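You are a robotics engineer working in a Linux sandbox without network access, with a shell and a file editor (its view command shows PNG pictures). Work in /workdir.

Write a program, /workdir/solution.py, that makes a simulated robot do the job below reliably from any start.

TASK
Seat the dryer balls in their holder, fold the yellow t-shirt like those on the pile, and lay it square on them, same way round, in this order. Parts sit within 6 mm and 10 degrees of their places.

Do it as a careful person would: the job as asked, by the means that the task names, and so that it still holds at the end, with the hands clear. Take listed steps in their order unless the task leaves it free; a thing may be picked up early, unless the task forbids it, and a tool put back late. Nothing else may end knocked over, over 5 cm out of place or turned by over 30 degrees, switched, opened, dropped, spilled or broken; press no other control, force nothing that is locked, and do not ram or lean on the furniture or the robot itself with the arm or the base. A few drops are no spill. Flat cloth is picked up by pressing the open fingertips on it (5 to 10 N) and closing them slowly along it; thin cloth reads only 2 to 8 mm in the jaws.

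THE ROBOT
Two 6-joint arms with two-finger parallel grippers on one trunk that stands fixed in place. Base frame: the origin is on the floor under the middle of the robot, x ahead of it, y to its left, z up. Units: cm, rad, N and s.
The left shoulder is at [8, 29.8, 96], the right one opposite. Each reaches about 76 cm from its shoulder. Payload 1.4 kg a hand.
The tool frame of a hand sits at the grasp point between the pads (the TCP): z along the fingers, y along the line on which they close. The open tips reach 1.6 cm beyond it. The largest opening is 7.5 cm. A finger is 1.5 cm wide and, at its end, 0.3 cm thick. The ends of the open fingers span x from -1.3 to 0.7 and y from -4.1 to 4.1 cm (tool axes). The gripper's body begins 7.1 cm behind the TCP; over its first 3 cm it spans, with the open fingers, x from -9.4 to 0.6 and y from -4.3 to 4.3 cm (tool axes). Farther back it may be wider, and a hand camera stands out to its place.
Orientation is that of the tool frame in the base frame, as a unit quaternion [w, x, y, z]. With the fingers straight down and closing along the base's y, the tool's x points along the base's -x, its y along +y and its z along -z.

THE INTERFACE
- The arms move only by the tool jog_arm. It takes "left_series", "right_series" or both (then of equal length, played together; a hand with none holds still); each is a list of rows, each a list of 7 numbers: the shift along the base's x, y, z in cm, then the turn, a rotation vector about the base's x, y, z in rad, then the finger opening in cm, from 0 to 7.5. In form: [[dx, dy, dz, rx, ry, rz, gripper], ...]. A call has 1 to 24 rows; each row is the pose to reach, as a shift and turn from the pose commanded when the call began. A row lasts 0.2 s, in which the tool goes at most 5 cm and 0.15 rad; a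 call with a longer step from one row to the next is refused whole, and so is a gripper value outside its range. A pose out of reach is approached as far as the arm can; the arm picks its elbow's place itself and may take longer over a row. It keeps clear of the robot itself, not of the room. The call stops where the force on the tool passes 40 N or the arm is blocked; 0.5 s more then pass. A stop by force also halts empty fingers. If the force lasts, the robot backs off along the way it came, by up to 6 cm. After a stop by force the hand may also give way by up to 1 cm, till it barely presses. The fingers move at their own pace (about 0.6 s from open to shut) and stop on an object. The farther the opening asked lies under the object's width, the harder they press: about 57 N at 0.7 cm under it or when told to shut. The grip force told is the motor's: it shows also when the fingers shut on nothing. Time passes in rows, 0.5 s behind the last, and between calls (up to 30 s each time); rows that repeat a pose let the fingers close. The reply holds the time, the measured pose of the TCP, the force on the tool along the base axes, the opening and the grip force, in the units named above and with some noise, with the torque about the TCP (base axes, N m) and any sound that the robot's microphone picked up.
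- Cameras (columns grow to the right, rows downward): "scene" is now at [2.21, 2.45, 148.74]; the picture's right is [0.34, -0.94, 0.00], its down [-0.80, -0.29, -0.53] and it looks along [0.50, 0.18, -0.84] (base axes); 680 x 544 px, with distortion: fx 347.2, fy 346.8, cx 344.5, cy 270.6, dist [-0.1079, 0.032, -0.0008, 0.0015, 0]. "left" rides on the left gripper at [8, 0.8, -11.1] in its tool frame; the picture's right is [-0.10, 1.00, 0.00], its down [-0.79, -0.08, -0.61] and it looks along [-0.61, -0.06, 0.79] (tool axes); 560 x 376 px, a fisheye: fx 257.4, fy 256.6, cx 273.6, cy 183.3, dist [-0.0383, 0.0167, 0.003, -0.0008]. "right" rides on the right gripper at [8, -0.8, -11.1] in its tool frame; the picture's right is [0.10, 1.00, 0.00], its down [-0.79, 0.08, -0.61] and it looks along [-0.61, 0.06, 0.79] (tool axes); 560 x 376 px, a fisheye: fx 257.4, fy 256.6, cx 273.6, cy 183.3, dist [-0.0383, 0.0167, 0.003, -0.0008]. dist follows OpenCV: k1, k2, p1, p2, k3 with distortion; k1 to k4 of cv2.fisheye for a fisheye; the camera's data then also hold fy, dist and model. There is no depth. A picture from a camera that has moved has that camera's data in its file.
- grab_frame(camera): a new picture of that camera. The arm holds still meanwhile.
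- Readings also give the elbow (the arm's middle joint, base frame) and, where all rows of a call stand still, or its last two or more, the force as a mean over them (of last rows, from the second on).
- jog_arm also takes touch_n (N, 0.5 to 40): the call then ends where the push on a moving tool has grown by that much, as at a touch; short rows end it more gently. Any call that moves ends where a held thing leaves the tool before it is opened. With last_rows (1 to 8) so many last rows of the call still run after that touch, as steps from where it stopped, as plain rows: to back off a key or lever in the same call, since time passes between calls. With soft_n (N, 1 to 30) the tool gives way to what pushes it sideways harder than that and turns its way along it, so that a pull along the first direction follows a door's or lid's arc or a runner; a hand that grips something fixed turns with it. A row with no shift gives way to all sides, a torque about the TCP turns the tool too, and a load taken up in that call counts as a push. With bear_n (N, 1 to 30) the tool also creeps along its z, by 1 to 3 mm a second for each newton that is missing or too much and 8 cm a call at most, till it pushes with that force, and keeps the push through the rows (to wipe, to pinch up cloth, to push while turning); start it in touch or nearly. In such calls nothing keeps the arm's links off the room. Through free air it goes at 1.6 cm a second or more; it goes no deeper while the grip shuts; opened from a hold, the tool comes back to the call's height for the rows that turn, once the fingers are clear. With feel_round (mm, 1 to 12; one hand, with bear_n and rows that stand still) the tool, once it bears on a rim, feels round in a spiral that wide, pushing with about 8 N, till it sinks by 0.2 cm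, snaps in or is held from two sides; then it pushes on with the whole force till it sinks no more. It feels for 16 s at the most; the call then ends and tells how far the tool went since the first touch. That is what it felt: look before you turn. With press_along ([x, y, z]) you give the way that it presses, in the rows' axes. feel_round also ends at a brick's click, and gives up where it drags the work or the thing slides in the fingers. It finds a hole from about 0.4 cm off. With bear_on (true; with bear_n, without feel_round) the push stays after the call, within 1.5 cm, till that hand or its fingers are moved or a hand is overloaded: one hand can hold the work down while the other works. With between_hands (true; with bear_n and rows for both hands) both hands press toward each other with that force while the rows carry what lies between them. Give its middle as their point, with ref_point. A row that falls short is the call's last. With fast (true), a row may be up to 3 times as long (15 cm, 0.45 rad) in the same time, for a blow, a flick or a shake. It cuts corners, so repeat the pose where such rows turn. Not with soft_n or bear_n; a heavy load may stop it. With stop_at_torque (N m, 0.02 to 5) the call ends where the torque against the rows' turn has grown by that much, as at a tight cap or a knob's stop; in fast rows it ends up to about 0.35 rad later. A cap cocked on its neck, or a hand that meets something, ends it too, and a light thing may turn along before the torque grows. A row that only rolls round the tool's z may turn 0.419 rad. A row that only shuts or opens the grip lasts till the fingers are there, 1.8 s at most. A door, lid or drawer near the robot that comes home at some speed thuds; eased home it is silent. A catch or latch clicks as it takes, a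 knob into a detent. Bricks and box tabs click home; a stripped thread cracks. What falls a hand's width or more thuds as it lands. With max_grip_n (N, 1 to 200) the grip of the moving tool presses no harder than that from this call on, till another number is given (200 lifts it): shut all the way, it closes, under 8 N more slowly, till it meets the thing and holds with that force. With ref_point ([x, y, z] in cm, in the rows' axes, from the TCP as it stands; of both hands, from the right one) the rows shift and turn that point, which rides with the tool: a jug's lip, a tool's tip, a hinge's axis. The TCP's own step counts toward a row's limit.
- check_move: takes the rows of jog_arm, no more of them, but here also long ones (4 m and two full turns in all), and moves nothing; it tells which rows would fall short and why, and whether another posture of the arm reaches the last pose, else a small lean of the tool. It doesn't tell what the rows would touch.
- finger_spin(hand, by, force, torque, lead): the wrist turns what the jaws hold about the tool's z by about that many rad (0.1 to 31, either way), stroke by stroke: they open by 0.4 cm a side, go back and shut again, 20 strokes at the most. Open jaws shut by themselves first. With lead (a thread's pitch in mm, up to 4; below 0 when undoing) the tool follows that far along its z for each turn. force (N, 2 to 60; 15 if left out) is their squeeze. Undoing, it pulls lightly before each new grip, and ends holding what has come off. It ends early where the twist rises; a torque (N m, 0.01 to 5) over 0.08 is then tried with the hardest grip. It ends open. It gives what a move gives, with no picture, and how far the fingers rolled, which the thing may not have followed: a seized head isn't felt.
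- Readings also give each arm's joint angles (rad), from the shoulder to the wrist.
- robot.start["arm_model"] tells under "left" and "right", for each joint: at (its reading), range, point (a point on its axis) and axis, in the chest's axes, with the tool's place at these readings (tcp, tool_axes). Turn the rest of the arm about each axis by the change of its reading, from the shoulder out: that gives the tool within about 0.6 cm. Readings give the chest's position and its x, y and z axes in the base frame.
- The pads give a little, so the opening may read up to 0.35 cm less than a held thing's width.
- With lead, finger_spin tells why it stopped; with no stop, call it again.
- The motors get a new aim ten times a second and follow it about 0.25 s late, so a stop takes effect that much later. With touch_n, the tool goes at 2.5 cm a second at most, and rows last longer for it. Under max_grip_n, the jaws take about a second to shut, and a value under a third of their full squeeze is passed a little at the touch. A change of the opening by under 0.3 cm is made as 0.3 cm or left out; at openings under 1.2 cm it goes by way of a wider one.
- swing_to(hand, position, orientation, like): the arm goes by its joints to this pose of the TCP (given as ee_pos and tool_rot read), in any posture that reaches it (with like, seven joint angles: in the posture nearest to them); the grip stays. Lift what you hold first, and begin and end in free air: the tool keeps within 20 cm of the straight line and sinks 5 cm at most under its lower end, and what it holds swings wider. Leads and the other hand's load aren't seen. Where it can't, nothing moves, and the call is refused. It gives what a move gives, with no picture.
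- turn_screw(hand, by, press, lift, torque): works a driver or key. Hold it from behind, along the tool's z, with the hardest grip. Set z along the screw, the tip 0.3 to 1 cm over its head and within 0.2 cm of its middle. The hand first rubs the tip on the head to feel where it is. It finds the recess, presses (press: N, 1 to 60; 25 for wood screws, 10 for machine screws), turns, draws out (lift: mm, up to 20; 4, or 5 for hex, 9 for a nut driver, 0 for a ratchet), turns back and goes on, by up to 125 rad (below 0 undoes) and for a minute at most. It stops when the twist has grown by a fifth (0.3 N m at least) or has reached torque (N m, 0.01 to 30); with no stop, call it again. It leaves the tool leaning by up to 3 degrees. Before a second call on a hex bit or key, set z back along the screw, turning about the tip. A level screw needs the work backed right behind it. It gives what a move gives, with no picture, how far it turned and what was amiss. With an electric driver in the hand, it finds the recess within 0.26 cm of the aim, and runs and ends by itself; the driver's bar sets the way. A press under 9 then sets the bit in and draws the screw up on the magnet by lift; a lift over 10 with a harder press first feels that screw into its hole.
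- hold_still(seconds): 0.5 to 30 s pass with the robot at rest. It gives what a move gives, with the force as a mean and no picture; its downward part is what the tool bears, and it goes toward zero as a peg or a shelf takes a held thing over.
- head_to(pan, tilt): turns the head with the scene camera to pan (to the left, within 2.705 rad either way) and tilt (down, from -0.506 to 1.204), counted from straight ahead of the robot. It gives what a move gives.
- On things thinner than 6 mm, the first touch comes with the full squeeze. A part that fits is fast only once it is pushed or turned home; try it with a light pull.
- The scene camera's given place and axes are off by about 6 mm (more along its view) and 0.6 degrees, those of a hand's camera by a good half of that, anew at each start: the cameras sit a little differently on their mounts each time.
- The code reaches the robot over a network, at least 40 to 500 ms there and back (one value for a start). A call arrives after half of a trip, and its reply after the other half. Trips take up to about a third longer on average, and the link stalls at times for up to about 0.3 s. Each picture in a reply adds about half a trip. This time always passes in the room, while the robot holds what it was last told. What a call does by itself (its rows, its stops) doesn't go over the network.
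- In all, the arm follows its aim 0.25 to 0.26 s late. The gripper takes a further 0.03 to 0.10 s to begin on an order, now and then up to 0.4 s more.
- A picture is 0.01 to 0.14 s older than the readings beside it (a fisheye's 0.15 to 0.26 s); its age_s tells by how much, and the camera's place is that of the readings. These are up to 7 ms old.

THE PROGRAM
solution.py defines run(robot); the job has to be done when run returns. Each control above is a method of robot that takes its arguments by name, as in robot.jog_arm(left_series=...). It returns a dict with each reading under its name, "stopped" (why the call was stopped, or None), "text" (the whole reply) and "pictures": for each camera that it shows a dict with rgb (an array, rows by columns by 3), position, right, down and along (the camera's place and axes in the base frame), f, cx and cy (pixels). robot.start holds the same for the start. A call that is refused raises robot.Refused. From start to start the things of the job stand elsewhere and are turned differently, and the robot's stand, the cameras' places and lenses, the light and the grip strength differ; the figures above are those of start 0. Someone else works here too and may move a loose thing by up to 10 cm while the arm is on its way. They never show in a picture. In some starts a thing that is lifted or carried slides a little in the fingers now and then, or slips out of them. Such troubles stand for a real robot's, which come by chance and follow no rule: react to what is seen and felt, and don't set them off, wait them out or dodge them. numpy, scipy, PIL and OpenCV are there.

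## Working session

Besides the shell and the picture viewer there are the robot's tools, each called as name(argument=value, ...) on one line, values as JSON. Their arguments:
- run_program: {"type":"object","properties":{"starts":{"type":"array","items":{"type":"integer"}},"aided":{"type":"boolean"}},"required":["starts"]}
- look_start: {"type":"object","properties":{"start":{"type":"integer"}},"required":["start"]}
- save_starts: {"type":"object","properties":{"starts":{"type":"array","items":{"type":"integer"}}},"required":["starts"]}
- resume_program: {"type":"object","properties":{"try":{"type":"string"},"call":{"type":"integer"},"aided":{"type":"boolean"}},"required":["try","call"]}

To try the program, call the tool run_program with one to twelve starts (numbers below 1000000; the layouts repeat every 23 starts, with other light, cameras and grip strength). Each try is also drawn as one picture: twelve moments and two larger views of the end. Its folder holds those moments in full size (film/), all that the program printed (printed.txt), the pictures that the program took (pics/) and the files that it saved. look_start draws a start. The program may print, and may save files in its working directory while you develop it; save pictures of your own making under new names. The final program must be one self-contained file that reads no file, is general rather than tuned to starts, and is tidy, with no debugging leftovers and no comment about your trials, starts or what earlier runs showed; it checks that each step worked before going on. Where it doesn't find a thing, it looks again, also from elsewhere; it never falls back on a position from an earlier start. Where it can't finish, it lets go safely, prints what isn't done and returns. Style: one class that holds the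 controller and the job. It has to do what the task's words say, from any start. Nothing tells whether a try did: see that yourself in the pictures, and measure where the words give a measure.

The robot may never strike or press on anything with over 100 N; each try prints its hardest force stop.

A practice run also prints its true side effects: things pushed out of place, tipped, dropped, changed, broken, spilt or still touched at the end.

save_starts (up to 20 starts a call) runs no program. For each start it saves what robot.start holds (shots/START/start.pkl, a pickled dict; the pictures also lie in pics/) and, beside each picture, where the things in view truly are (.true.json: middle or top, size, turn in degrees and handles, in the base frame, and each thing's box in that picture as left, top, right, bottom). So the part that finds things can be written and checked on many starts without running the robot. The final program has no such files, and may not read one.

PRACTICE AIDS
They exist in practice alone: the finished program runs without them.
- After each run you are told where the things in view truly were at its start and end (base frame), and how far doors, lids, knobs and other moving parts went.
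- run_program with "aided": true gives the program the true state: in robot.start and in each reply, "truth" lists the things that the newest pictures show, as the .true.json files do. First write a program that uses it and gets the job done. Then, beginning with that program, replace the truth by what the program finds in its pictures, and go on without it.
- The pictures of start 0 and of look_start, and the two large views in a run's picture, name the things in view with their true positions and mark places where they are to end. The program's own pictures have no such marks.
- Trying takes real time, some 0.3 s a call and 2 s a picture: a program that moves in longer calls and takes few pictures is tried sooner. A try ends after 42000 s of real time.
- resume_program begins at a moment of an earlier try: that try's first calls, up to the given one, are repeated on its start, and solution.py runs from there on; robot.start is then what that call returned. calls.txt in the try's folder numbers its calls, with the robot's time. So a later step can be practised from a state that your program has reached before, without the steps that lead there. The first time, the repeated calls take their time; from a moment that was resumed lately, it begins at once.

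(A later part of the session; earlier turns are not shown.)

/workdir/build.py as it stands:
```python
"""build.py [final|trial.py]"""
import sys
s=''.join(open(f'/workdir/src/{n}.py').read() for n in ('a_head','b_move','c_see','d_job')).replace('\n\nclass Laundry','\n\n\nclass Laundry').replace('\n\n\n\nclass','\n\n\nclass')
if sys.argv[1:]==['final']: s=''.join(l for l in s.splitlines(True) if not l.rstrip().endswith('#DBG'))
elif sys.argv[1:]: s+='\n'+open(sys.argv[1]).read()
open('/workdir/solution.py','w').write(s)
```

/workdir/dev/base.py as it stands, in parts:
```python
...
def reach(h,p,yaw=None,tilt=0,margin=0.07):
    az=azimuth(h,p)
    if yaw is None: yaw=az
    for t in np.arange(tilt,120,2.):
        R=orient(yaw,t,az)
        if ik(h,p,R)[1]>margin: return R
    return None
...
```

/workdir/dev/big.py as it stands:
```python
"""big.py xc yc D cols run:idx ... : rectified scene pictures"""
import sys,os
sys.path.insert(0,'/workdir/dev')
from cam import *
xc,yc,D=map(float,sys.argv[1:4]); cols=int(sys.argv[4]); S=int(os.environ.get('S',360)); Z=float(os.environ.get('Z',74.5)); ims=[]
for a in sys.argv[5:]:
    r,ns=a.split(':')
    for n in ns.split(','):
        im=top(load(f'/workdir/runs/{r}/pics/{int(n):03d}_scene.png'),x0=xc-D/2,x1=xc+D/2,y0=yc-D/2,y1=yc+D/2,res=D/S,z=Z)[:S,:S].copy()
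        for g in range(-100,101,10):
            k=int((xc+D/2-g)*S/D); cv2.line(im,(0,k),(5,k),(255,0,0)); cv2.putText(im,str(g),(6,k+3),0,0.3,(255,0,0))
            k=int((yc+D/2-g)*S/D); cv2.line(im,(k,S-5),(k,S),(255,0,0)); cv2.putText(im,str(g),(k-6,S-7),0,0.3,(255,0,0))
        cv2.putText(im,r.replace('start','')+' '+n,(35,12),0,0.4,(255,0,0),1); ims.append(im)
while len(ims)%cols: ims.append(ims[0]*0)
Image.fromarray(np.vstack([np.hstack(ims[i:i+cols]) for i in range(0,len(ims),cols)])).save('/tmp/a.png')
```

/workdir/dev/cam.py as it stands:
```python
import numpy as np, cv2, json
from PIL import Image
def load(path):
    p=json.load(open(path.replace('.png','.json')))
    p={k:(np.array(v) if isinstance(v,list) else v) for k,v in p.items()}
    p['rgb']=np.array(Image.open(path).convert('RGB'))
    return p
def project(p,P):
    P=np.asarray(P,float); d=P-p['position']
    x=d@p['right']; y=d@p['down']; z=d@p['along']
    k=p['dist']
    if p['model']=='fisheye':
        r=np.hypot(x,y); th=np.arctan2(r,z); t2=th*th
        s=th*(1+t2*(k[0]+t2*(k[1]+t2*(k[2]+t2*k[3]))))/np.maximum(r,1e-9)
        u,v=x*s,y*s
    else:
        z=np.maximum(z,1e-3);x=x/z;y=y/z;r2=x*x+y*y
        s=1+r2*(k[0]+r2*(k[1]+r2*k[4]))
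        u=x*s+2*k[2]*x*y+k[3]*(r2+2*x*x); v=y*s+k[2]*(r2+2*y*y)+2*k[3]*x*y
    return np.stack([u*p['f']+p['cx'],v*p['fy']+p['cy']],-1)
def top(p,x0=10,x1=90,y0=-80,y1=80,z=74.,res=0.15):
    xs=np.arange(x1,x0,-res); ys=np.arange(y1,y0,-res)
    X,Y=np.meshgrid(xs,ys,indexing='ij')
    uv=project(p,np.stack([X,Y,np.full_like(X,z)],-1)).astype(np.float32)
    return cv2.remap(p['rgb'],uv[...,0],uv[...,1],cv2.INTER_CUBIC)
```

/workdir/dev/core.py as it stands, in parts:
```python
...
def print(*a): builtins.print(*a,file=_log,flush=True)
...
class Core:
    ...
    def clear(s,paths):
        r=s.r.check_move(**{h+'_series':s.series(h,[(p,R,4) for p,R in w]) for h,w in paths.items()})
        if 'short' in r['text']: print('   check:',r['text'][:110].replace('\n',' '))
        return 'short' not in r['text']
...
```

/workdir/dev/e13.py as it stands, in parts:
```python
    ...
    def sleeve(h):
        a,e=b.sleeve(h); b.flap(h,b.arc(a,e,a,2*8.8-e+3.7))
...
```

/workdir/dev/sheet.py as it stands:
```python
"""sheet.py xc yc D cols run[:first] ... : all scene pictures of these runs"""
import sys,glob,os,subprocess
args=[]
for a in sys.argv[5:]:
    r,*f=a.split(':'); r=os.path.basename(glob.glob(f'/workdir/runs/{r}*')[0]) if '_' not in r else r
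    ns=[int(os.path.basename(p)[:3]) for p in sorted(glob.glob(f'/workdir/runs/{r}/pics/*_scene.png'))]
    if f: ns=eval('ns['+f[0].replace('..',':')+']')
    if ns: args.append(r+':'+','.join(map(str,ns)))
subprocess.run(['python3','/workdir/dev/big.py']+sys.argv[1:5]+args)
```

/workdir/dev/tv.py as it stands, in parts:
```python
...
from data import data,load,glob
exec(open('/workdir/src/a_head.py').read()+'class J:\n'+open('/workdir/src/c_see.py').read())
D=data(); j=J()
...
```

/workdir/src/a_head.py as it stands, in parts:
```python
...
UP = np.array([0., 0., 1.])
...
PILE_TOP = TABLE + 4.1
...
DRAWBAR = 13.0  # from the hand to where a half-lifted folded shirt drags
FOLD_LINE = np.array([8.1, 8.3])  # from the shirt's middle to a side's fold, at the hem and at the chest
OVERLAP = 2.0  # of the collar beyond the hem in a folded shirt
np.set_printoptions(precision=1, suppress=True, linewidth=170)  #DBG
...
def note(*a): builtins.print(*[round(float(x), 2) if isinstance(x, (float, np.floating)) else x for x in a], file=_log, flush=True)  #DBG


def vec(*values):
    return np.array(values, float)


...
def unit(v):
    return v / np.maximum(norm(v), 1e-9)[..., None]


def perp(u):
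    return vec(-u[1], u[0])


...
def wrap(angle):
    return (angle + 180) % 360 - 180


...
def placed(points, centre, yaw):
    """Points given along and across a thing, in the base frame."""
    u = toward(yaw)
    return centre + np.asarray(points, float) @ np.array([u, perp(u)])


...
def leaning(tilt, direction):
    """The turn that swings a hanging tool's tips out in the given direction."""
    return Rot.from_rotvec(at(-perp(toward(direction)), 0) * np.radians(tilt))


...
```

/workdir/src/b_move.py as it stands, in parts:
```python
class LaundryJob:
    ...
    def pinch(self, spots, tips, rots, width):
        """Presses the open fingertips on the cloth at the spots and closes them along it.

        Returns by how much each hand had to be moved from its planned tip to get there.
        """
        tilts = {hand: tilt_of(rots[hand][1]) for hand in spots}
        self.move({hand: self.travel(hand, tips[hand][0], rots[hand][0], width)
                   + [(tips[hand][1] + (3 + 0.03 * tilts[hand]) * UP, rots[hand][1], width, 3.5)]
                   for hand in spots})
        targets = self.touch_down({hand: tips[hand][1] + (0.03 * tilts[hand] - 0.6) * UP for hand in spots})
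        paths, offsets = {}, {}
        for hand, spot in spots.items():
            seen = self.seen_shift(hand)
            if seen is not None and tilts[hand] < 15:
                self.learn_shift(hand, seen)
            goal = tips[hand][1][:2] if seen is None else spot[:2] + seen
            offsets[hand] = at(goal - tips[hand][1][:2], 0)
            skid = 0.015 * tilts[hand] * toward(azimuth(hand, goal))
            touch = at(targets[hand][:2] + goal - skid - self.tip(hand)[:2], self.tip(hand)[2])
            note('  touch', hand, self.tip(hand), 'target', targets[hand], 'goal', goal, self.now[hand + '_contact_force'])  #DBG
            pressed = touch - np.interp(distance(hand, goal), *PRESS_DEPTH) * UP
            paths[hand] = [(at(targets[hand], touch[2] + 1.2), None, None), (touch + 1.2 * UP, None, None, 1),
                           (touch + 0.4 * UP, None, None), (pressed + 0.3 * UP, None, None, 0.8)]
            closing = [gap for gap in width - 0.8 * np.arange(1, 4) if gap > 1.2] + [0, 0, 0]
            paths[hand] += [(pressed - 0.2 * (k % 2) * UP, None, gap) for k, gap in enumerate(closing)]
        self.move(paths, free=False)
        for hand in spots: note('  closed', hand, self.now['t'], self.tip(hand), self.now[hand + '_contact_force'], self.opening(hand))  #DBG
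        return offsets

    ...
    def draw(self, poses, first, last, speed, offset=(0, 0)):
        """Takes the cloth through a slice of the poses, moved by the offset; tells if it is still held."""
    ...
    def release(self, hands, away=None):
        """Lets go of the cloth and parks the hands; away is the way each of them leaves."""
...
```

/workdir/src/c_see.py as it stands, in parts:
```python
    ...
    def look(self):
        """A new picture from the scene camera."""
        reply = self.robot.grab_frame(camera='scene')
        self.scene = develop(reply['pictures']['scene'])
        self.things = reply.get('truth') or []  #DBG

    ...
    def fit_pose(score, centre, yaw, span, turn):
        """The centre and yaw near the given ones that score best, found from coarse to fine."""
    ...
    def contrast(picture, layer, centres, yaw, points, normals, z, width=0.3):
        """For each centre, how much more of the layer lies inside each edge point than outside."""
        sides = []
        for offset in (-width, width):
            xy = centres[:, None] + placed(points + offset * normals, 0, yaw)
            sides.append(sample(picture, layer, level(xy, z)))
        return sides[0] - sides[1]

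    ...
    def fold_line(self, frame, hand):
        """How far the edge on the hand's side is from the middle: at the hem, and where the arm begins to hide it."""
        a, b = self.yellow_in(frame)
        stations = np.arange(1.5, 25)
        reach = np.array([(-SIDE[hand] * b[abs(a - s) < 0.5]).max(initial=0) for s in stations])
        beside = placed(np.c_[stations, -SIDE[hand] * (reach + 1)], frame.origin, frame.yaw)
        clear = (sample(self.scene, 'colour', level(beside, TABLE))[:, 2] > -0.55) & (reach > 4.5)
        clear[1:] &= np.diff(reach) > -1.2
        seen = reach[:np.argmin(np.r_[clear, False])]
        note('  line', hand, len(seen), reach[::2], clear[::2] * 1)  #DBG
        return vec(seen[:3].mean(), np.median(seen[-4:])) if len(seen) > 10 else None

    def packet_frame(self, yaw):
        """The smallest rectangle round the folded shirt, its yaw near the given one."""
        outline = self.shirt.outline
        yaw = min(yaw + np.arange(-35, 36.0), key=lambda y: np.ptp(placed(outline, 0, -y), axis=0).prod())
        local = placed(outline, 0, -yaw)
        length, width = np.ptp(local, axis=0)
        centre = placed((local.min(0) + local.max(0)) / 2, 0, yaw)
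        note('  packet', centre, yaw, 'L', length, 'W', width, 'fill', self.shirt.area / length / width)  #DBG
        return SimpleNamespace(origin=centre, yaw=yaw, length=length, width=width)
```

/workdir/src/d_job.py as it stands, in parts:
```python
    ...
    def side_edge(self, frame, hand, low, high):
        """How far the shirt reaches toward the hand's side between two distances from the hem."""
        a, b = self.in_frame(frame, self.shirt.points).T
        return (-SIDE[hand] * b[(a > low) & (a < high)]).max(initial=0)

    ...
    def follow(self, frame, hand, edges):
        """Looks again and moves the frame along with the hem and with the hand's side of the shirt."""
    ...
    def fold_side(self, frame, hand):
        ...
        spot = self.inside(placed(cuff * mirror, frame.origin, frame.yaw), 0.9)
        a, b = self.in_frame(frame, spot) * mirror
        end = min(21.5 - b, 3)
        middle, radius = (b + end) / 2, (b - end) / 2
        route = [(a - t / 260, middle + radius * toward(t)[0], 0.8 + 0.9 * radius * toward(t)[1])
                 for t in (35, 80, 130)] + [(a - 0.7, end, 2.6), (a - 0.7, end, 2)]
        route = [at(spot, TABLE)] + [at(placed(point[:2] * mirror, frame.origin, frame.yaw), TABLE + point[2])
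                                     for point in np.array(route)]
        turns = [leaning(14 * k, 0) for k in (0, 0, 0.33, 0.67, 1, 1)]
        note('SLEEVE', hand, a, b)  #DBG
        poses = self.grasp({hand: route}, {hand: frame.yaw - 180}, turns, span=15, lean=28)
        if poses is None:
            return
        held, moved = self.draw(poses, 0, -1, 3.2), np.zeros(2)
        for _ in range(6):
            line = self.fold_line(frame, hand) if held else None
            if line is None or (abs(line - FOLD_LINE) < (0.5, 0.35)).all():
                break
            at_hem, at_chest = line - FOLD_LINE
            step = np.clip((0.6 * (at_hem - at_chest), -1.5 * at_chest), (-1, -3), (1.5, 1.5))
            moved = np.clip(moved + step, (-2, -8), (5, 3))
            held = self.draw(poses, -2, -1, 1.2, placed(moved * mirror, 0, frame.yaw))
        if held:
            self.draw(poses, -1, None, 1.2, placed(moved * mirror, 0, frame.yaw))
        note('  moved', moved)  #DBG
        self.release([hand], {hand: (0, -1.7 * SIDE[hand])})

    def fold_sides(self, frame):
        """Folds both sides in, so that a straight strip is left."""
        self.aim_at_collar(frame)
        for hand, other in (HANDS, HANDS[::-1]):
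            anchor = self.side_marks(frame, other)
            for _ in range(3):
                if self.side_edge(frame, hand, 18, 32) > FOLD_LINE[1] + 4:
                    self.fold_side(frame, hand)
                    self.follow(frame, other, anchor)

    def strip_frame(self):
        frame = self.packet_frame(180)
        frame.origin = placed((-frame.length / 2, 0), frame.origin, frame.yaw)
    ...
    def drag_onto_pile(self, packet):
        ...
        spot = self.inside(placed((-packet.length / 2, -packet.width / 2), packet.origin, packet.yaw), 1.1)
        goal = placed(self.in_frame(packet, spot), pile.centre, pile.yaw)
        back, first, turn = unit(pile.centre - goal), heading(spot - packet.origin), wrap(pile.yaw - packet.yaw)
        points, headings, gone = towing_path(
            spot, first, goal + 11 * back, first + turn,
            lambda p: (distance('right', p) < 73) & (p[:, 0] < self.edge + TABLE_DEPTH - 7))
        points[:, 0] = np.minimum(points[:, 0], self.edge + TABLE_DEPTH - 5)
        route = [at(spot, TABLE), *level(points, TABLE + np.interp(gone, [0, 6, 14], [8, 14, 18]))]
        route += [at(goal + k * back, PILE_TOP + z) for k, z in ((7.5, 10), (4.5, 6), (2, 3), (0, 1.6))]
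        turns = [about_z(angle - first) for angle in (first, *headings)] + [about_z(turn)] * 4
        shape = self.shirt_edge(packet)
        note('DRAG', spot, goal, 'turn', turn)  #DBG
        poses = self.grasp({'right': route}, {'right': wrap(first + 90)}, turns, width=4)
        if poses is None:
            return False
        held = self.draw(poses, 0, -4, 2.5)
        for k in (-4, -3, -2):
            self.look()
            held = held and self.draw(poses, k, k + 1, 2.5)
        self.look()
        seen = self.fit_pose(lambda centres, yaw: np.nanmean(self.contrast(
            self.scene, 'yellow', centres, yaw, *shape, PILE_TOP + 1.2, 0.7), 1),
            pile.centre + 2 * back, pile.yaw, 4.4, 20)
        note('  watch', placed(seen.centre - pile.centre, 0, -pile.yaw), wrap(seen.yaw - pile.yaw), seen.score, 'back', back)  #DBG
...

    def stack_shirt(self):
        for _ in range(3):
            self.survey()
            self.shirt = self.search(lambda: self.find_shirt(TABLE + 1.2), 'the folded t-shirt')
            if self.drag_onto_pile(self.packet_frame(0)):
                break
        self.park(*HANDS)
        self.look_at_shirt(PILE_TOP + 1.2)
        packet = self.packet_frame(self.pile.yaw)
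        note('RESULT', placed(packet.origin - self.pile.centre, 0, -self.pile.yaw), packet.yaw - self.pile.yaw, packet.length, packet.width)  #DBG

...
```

View /tmp/a.png

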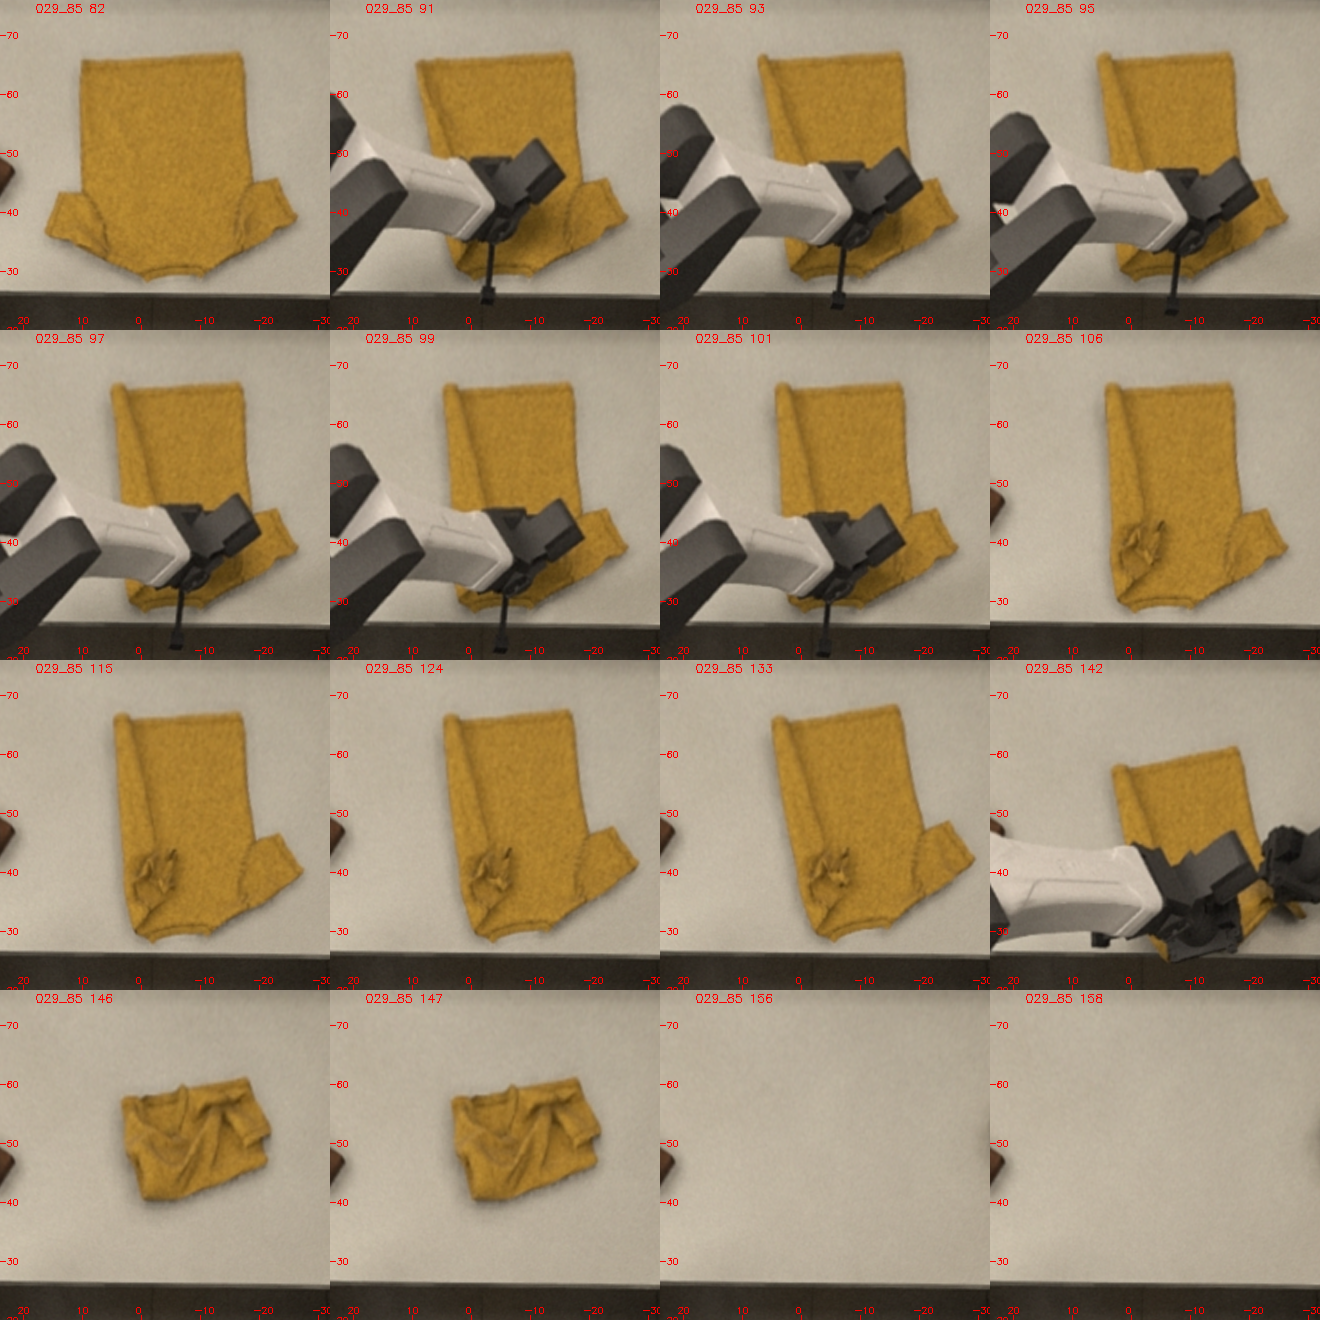

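```bash
cd /workdir && ls runs/029_start85/pics | grep -v json | grep -v scene; python3 - <<'E'
from PIL import Image
import glob
fs=sorted(glob.glob('/workdir/runs/029_start85/pics/*_left.png')+glob.glob('/workdir/runs/029_start85/pics/*_right.png'))[:4]+['/workdir/runs/028_start85/pics/104_left.png','/workdir/runs/028_start85/pics/120_right.png']
print(fs)
W=Image.new('RGB',(1320,600))
for i,f in enumerate(fs): W.paste(Image.open(f).crop((165,100,385,250)).resize((440,300),Image.LANCZOS),(i%3*440,i//3*300))
W.save('/tmp/a.png')
E
```

```text
087_left.png
110_right.png
119_right.png
128_right.png
137_left.png
138_right.png
151_right.png
['/workdir/runs/029_start85/pics/087_left.png', '/workdir/runs/029_start85/pics/110_right.png', '/workdir/runs/029_start85/pics/119_right.png', '/workdir/runs/029_start85/pics/128_right.png', '/workdir/runs/028_start85/pics/104_left.png', '/workdir/runs/028_start85/pics/120_right.png']
```

View /tmp/a.png

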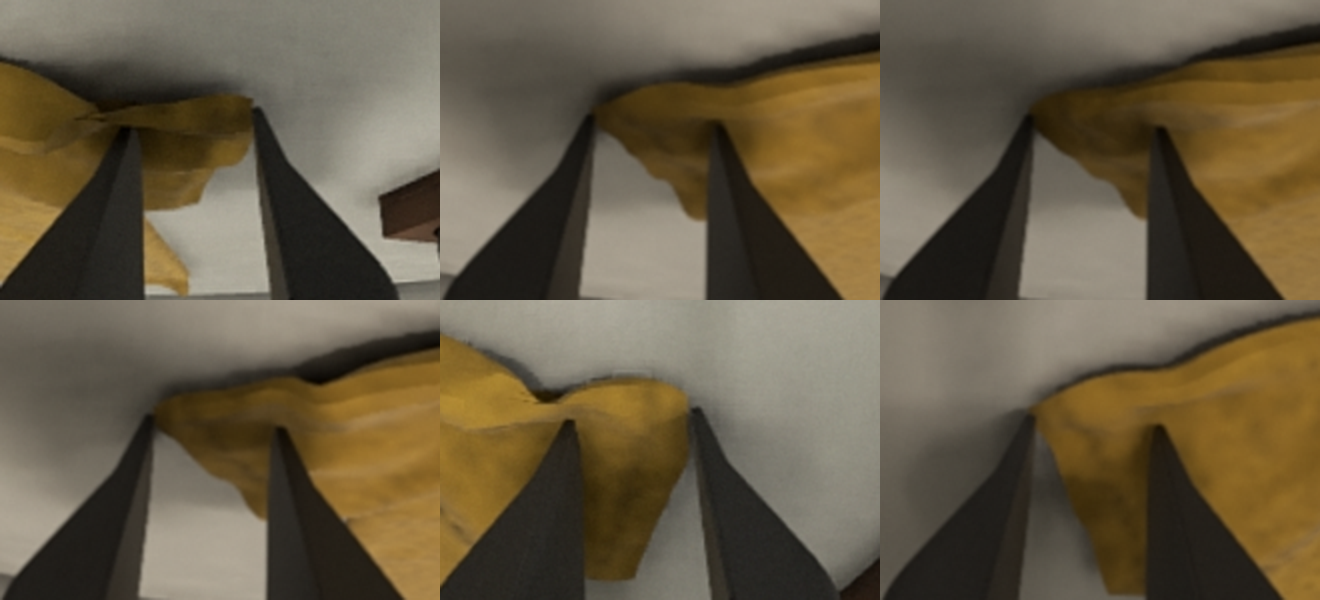

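```bash
cd /workdir && cat > dev/roll.py <<'E'
import sys; sys.path.insert(0,'/workdir/dev')
from cam import load
from PIL import Image
g={}; exec(open('/workdir/solution.py').read(),g); globals().update(g)
ims=[]
for f in sys.argv[2:]:
    p=load('/workdir/runs/'+f+'.png'); im=np.clip(p['rgb']*1.4,0,255).astype(np.uint8).copy(); e=float(sys.argv[1])
    for x in (e,e+52):
        P=np.c_[np.full(60,x),np.linspace(-60,60,60),np.full(60,74)]
        P=P[(P-p['position'])@p['along']>0]
        for u in project(p,P): cv2.circle(im,tuple(u.astype(int)),1,(255,0,0),-1)
    ims.append(im)
while len(ims)%2: ims.append(ims[0]*0)
Image.fromarray(np.vstack([np.hstack(ims[i:i+2]) for i in range(0,len(ims),2)])).save('/tmp/a.png')
E
python3 dev/roll.py 26.2 029_start85/pics/087_left 029_start85/pics/110_right 028_start85/pics/104_left 028_start85/pics/120_right
```

```text
(no output)
```

View /tmp/a.png

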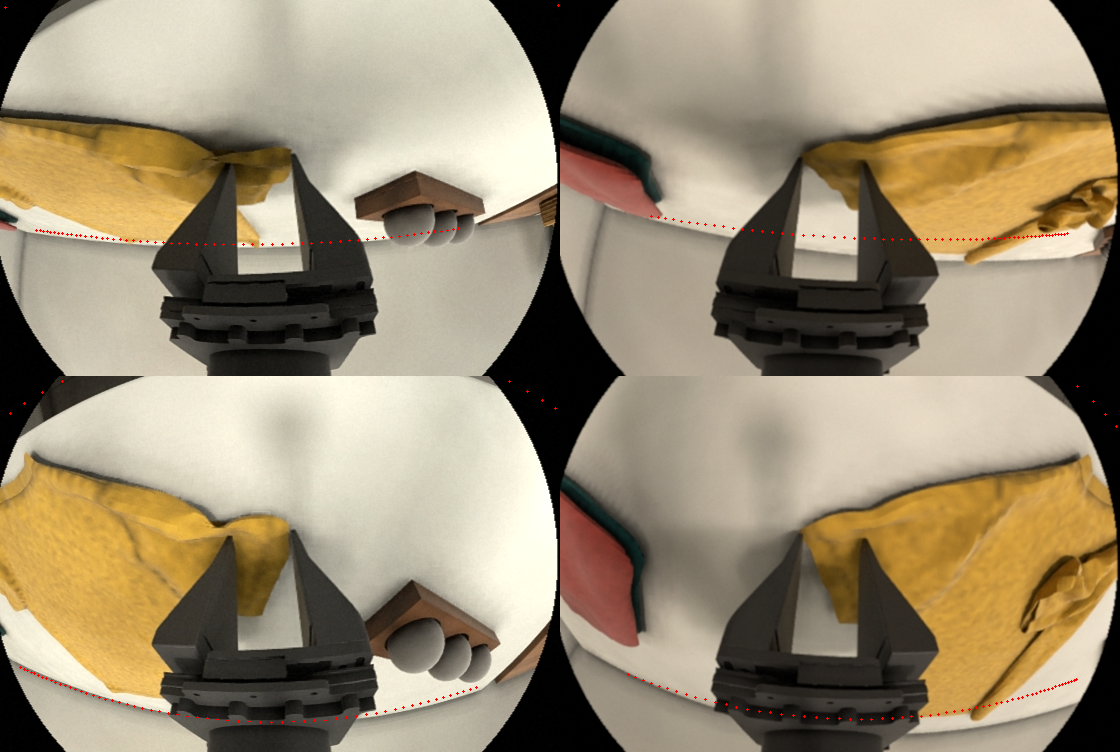

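```bash
cd /workdir && Z=78.5 S=330 python3 dev/sheet.py 48 -42 56 4 029_start85:-6.. 021_start85:-2..; ls runs/02[1-4]_start85/pics | grep scene.png | tr '\n' ' '
```

```text
125_scene.png 126_scene.png 133_scene.png 135_scene.png 137_scene.png 139_scene.png 142_scene.png 126_scene.png 127_scene.png 134_scene.png 136_scene.png 138_scene.png 140_scene.png 143_scene.png 145_scene.png 146_scene.png 152_scene.png 146_scene.png 147_scene.png 153_scene.png 
```

View /tmp/a.png

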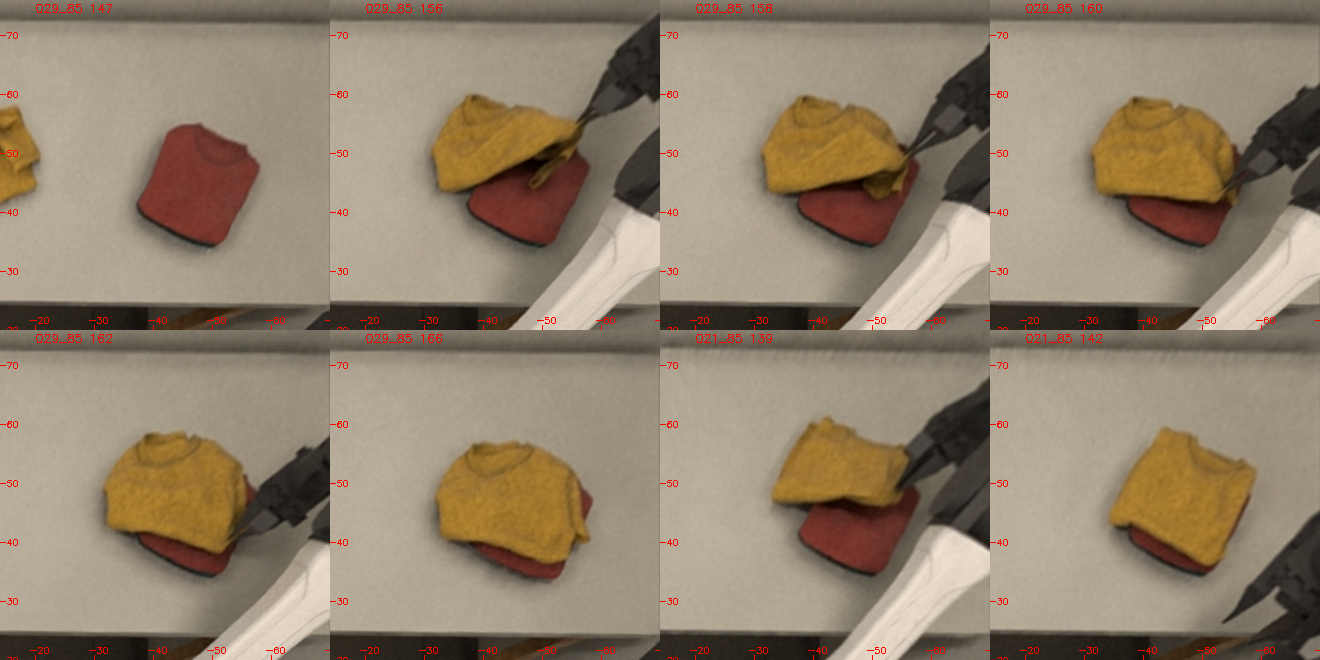

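```bash
cd /workdir && cat > dev/ed.py <<'E'
def sub(f,a,b):
    f='/workdir/src/'+f; s=open(f).read(); assert s.count(a)==1,(f,a,s.count(a)); open(f,'w').write(s.replace(a,b))
def between(f,a,b,new):
    f='/workdir/src/'+f; s=open(f).read(); i=s.index(a); j=s.index(b,i+1); open(f,'w').write(s[:i]+new+s[j:])
E
python3 - <<'E'
import sys; sys.path.insert(0,'/workdir/dev')
from ed import *
sub('a_head.py',"""FOLD_LINE = np.array([8.1, 8.3])  # from the shirt's middle to a side's fold, at the hem and at the chest
""","""FOLD_LINE = np.array([8.1, 8.3])  # from the shirt's middle to a side's fold, at the hem and at the sleeve
""")
sub('a_head.py',"""OVERLAP = 2.0""","""PIVOT = 18.0  # from the hand to the point about which it swings a folded shirt that lies
OVERLAP = 2.0""")
sub('c_see.py',"is from the middle: at the hem, and where the arm begins to hide it.","is from the middle at the hem and, drawn on, at the sleeve.")
sub('c_see.py',"""        seen = reach[:np.argmin(np.r_[clear, False])]
        note('  line', hand, len(seen), reach[::2], clear[::2] * 1)  #DBG
        return vec(seen[:3].mean(), np.median(seen[-4:])) if len(seen) > 10 else None
""","""        count = np.argmin(np.r_[clear, False]) - 1
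        note('  line', hand, count, reach[::2], count > 9 and np.polyval(np.polyfit(stations[2:count], reach[2:count], 1), 26))  #DBG
        if count < 10:
            return None
        return vec(reach[:3].mean(), np.polyval(np.polyfit(stations[2:count], reach[2:count], 1), 26))
""")
sub('d_job.py',"[leaning(14 * k, 0) for k in (0, 0, 0.33, 0.67, 1, 1)]","[leaning(tilt, 0) for tilt in (0, 7, 21, 35, 42, 42)]")
sub('d_job.py',"turns, span=15, lean=28)","turns, span=15)")
between('d_job.py',"            if line is None or (abs(line","            held = self.draw(poses, -2","""            if line is None or (line - FOLD_LINE < (0.5, 0.4)).all():
                break
            at_hem, at_sleeve = np.maximum(line - FOLD_LINE, 0)
            step = np.clip((0.55 * at_hem - 0.2 * at_sleeve, 0.3 * at_hem - 1.8 * at_sleeve), (0, -2), (1.5, 0))
            moved = np.clip(moved + step, -8, 5)
""")
sub('b_move.py',"""            goal = tips[hand][1][:2] if seen is None else spot[:2] + seen
""","""            lowest_corner = 0.6 * min(1, tilts[hand] / 20) * unit(rots[hand][1].apply(UP)[:2])
            goal = lowest_corner + (tips[hand][1][:2] if seen is None else spot[:2] + seen)
""")
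between('d_job.py',"        held = self.draw(poses, 0, -4, 2.5)","    def stack_shirt","""        held = self.draw(poses, 0, -7, 2.5)  #DBG
        for k in range(-7, -2):  #DBG
            self.look()  #DBG
            held = held and self.draw(poses, k, k + 1, 2.5)  #DBG
        moved = np.zeros(2)
        for _ in range(4):
            if not held:
                break
            seen = self.fit_on_pile(shape)
            off, askew = seen.centre - pile.centre, np.radians(wrap(seen.yaw - pile.yaw))
            short, aside = off @ back, 0.8 * PIVOT * askew - 0.5 * off @ perp(back)
            note('  watch', placed(off, 0, -pile.yaw), np.degrees(askew), seen.score, 'short', short, 'aside', aside)  #DBG
            if short < 0.5 and abs(aside) < 0.6:
                break
            moved += np.clip(aside, -2, 2) * perp(back) - np.clip(short, 0, 2.5) * back
            held = self.draw(poses, -2, -1, 1.5, moved)
        held = held and self.draw(poses, -1, None, 1.5, moved)
        self.release(['right'])
        return held

""")
sub('d_job.py',"((7.5, 10), (4.5, 6), (2, 3), (0, 1.6))","((7.5, 10), (4.5, 6), (1.5, 2.8), (1.1, 1.6))")
sub('c_see.py',"    def packet_frame(self, yaw):",'''    def fit_on_pile(self, shape):
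        """Looks, and returns the pose of a folded shirt with that outline on the pile."""
        def score(centres, yaw):
            return np.nanmean(self.contrast(self.scene, 'yellow', centres, yaw, *shape, PILE_TOP + 1.2, 0.7), 1)

        self.look()
        return self.fit_pose(score, self.pile.centre, self.pile.yaw, 6, 24)

    def packet_frame(self, yaw):''')
sub('d_job.py',"""                    self.follow(frame, other, anchor)
""","""                    self.follow(frame, other, anchor)
            if self.side_edge(frame, hand, 18, 32) > FOLD_LINE[1] + 4:
                raise RuntimeError('a sleeve of the t-shirt does not fold in')
""")
E
grep -n "held = self.draw(poses, 0, -7" src/d_job.py
```

```text
365:        held = self.draw(poses, 0, -7, 2.5)  #DBG
```

```bash
cd /workdir && python3 - <<'E'
import sys; sys.path.insert(0,'/workdir/dev')
from ed import *
between('d_job.py',"        held = self.draw(poses, 0, -7, 2.5)","        for _ in range(4):\n            if not held","""        for k in (-7, -6, -5, -4, -2):  #DBG
            self.draw(poses, 0, k, 2.5); self.look(); poses = {'right': poses['right'][k:]}  #DBG
        held, moved = self.draw(poses, 0, -1, 2.5), np.zeros(2)
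""")
E
python3 build.py && python3 dev/mock2.py 0 1 5 8 15 16 20 2>&1 | cut -c1-170; cat dev/layouts.py | head -30; python3 dev/layouts.py 2>/dev/null | head -30
```

```text
== 0
   LANE 9.0 gap -4.3 hem 69.0
  hang_by_hem   stance [(-75, 10, 32), (30, 36, 48)] gap 25.3 cost 231.4
  fold_in_half HALF 38.1 pull 10.8 {'left': array([35.3, -6.7]), 'right': array([36.3,  4.5])}
  drag_onto_pile   tow bend 9.1 ok True len 59.8 max x 76.3 r 71.0
Done.
252.5 cpu 5
== 1
   LANE -10.0 gap 1.5 hem 64.9
  hang_by_hem   stance [(-30, 20, 41), (75, 0, 21)] gap 22.0 cost 64.2
  fold_in_half HALF 38.1 pull 7.0 {'left': array([35.4, -6.5]), 'right': array([36.3,  4.4])}
  LOW fold_in_half left 0.5
  drag_onto_pile   tow bend 18.3 ok True len 47.5 max x 49.2 r 57.5
Done.
256.5 cpu 5
== 5
   LANE -5.0 gap 2.4 hem 69.0
  hang_by_hem   stance [(-45, 20, 46), (30, 28, 40)] gap 26.6 cost 115.1
  fold_in_half HALF 38.1 pull 8.8 {'left': array([35.3, -6.7]), 'right': array([36.3,  4.5])}
  drag_onto_pile   tow bend 1.7 ok False len 64.1 max x 80.2 r 75.3
Done.
253.3 cpu 5
== 8
   LANE -19.0 gap 1.6 hem 64.9
  fold_in_half HALF 38.1 pull 9.2 {'left': array([35.4, -6.5]), 'right': array([36.3,  4.4])}
  drag_onto_pile   tow bend 15.6 ok True len 46.5 max x 55.4 r 54.8
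Done.
249.2 cpu 5
== 15
   LANE -5.0 gap 1.6 hem 69.0
  hang_by_hem   stance [(-30, 20, 44), (75, 36, 48)] gap 29.2 cost 84.2
  fold_in_half HALF 38.1 pull 8.8 {'left': array([35.3, -6.7]), 'right': array([36.3,  4.5])}
  drag_onto_pile   tow bend 16.2 ok True len 54.0 max x 69.7 r 65.2
Done.
256.3 cpu 5
== 16
   LANE -4.0 gap 2.8 hem 65.1
  fold_in_half HALF 38.1 pull 4.3 {'left': array([35.4, -6.5]), 'right': array([36.3,  4.4])}
  drag_onto_pile   tow bend 16.2 ok True len 58.9 max x 64.9 r 60.2
Done.
250.3 cpu 5
== 20
   LANE -1.0 gap 4.8 hem 63.0
  fold_in_half HALF 38.1 pull 1.0 {'left': array([35.3, -6.7]), 'right': array([36.3,  4.5])}
  drag_onto_pile   tow bend 17.2 ok True len 46.3 max x 53.0 r 49.8
Done.
246.8 cpu 5
import sys,glob,json; sys.path.insert(0,'/workdir/dev')
from cam import *
def surveys():
    out={}
    for d in sorted(glob.glob('/workdir/runs/00[469]_start*')):
        s=int(d.split('start')[1])
        try: T=json.load(open(d+'/truth.json'))
        except: continue
        if T and isinstance(T[0],list): T=list({(t['name'],tuple(t['centre'])):t for l in T for t in l}.values())
        out[s%23]=(d,[load(f) for f in sorted(glob.glob(d+'/pics/*_scene.png'))[1:]],T)
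    return out
if __name__=='__main__':
    S=surveys(); tiles=[]
    for k in range(23):
        d,ps,T=S[k]
        ims=[top(p,x0=10,x1=95,y0=-95,y1=75,res=.34) for p in ps]
        im=ims[0].copy(); im[:,:130]=ims[1][:,:130]; im[:,310:]=ims[2][:,310:]
        px=lambda x,y:(int((75-y)/.34),int((95-x)/.34))
        for s in (1,-1):
            for r in (48,65): cv2.circle(im,px(6,30*s),int(r/.34),(0,255,0) if r==48 else (0,0,255),1)
        cv2.putText(im,str(k),(5,20),0,0.7,(255,0,0),2); tiles.append(im[:250,:500])
    tiles.append(tiles[0]*0)
    Image.fromarray(np.vstack([np.hstack(tiles[i:i+4]) for i in range(0,24,4)])).save('/tmp/a.png')
```

```bash
cd /workdir && python3 build.py
```

```text
(no output)
```

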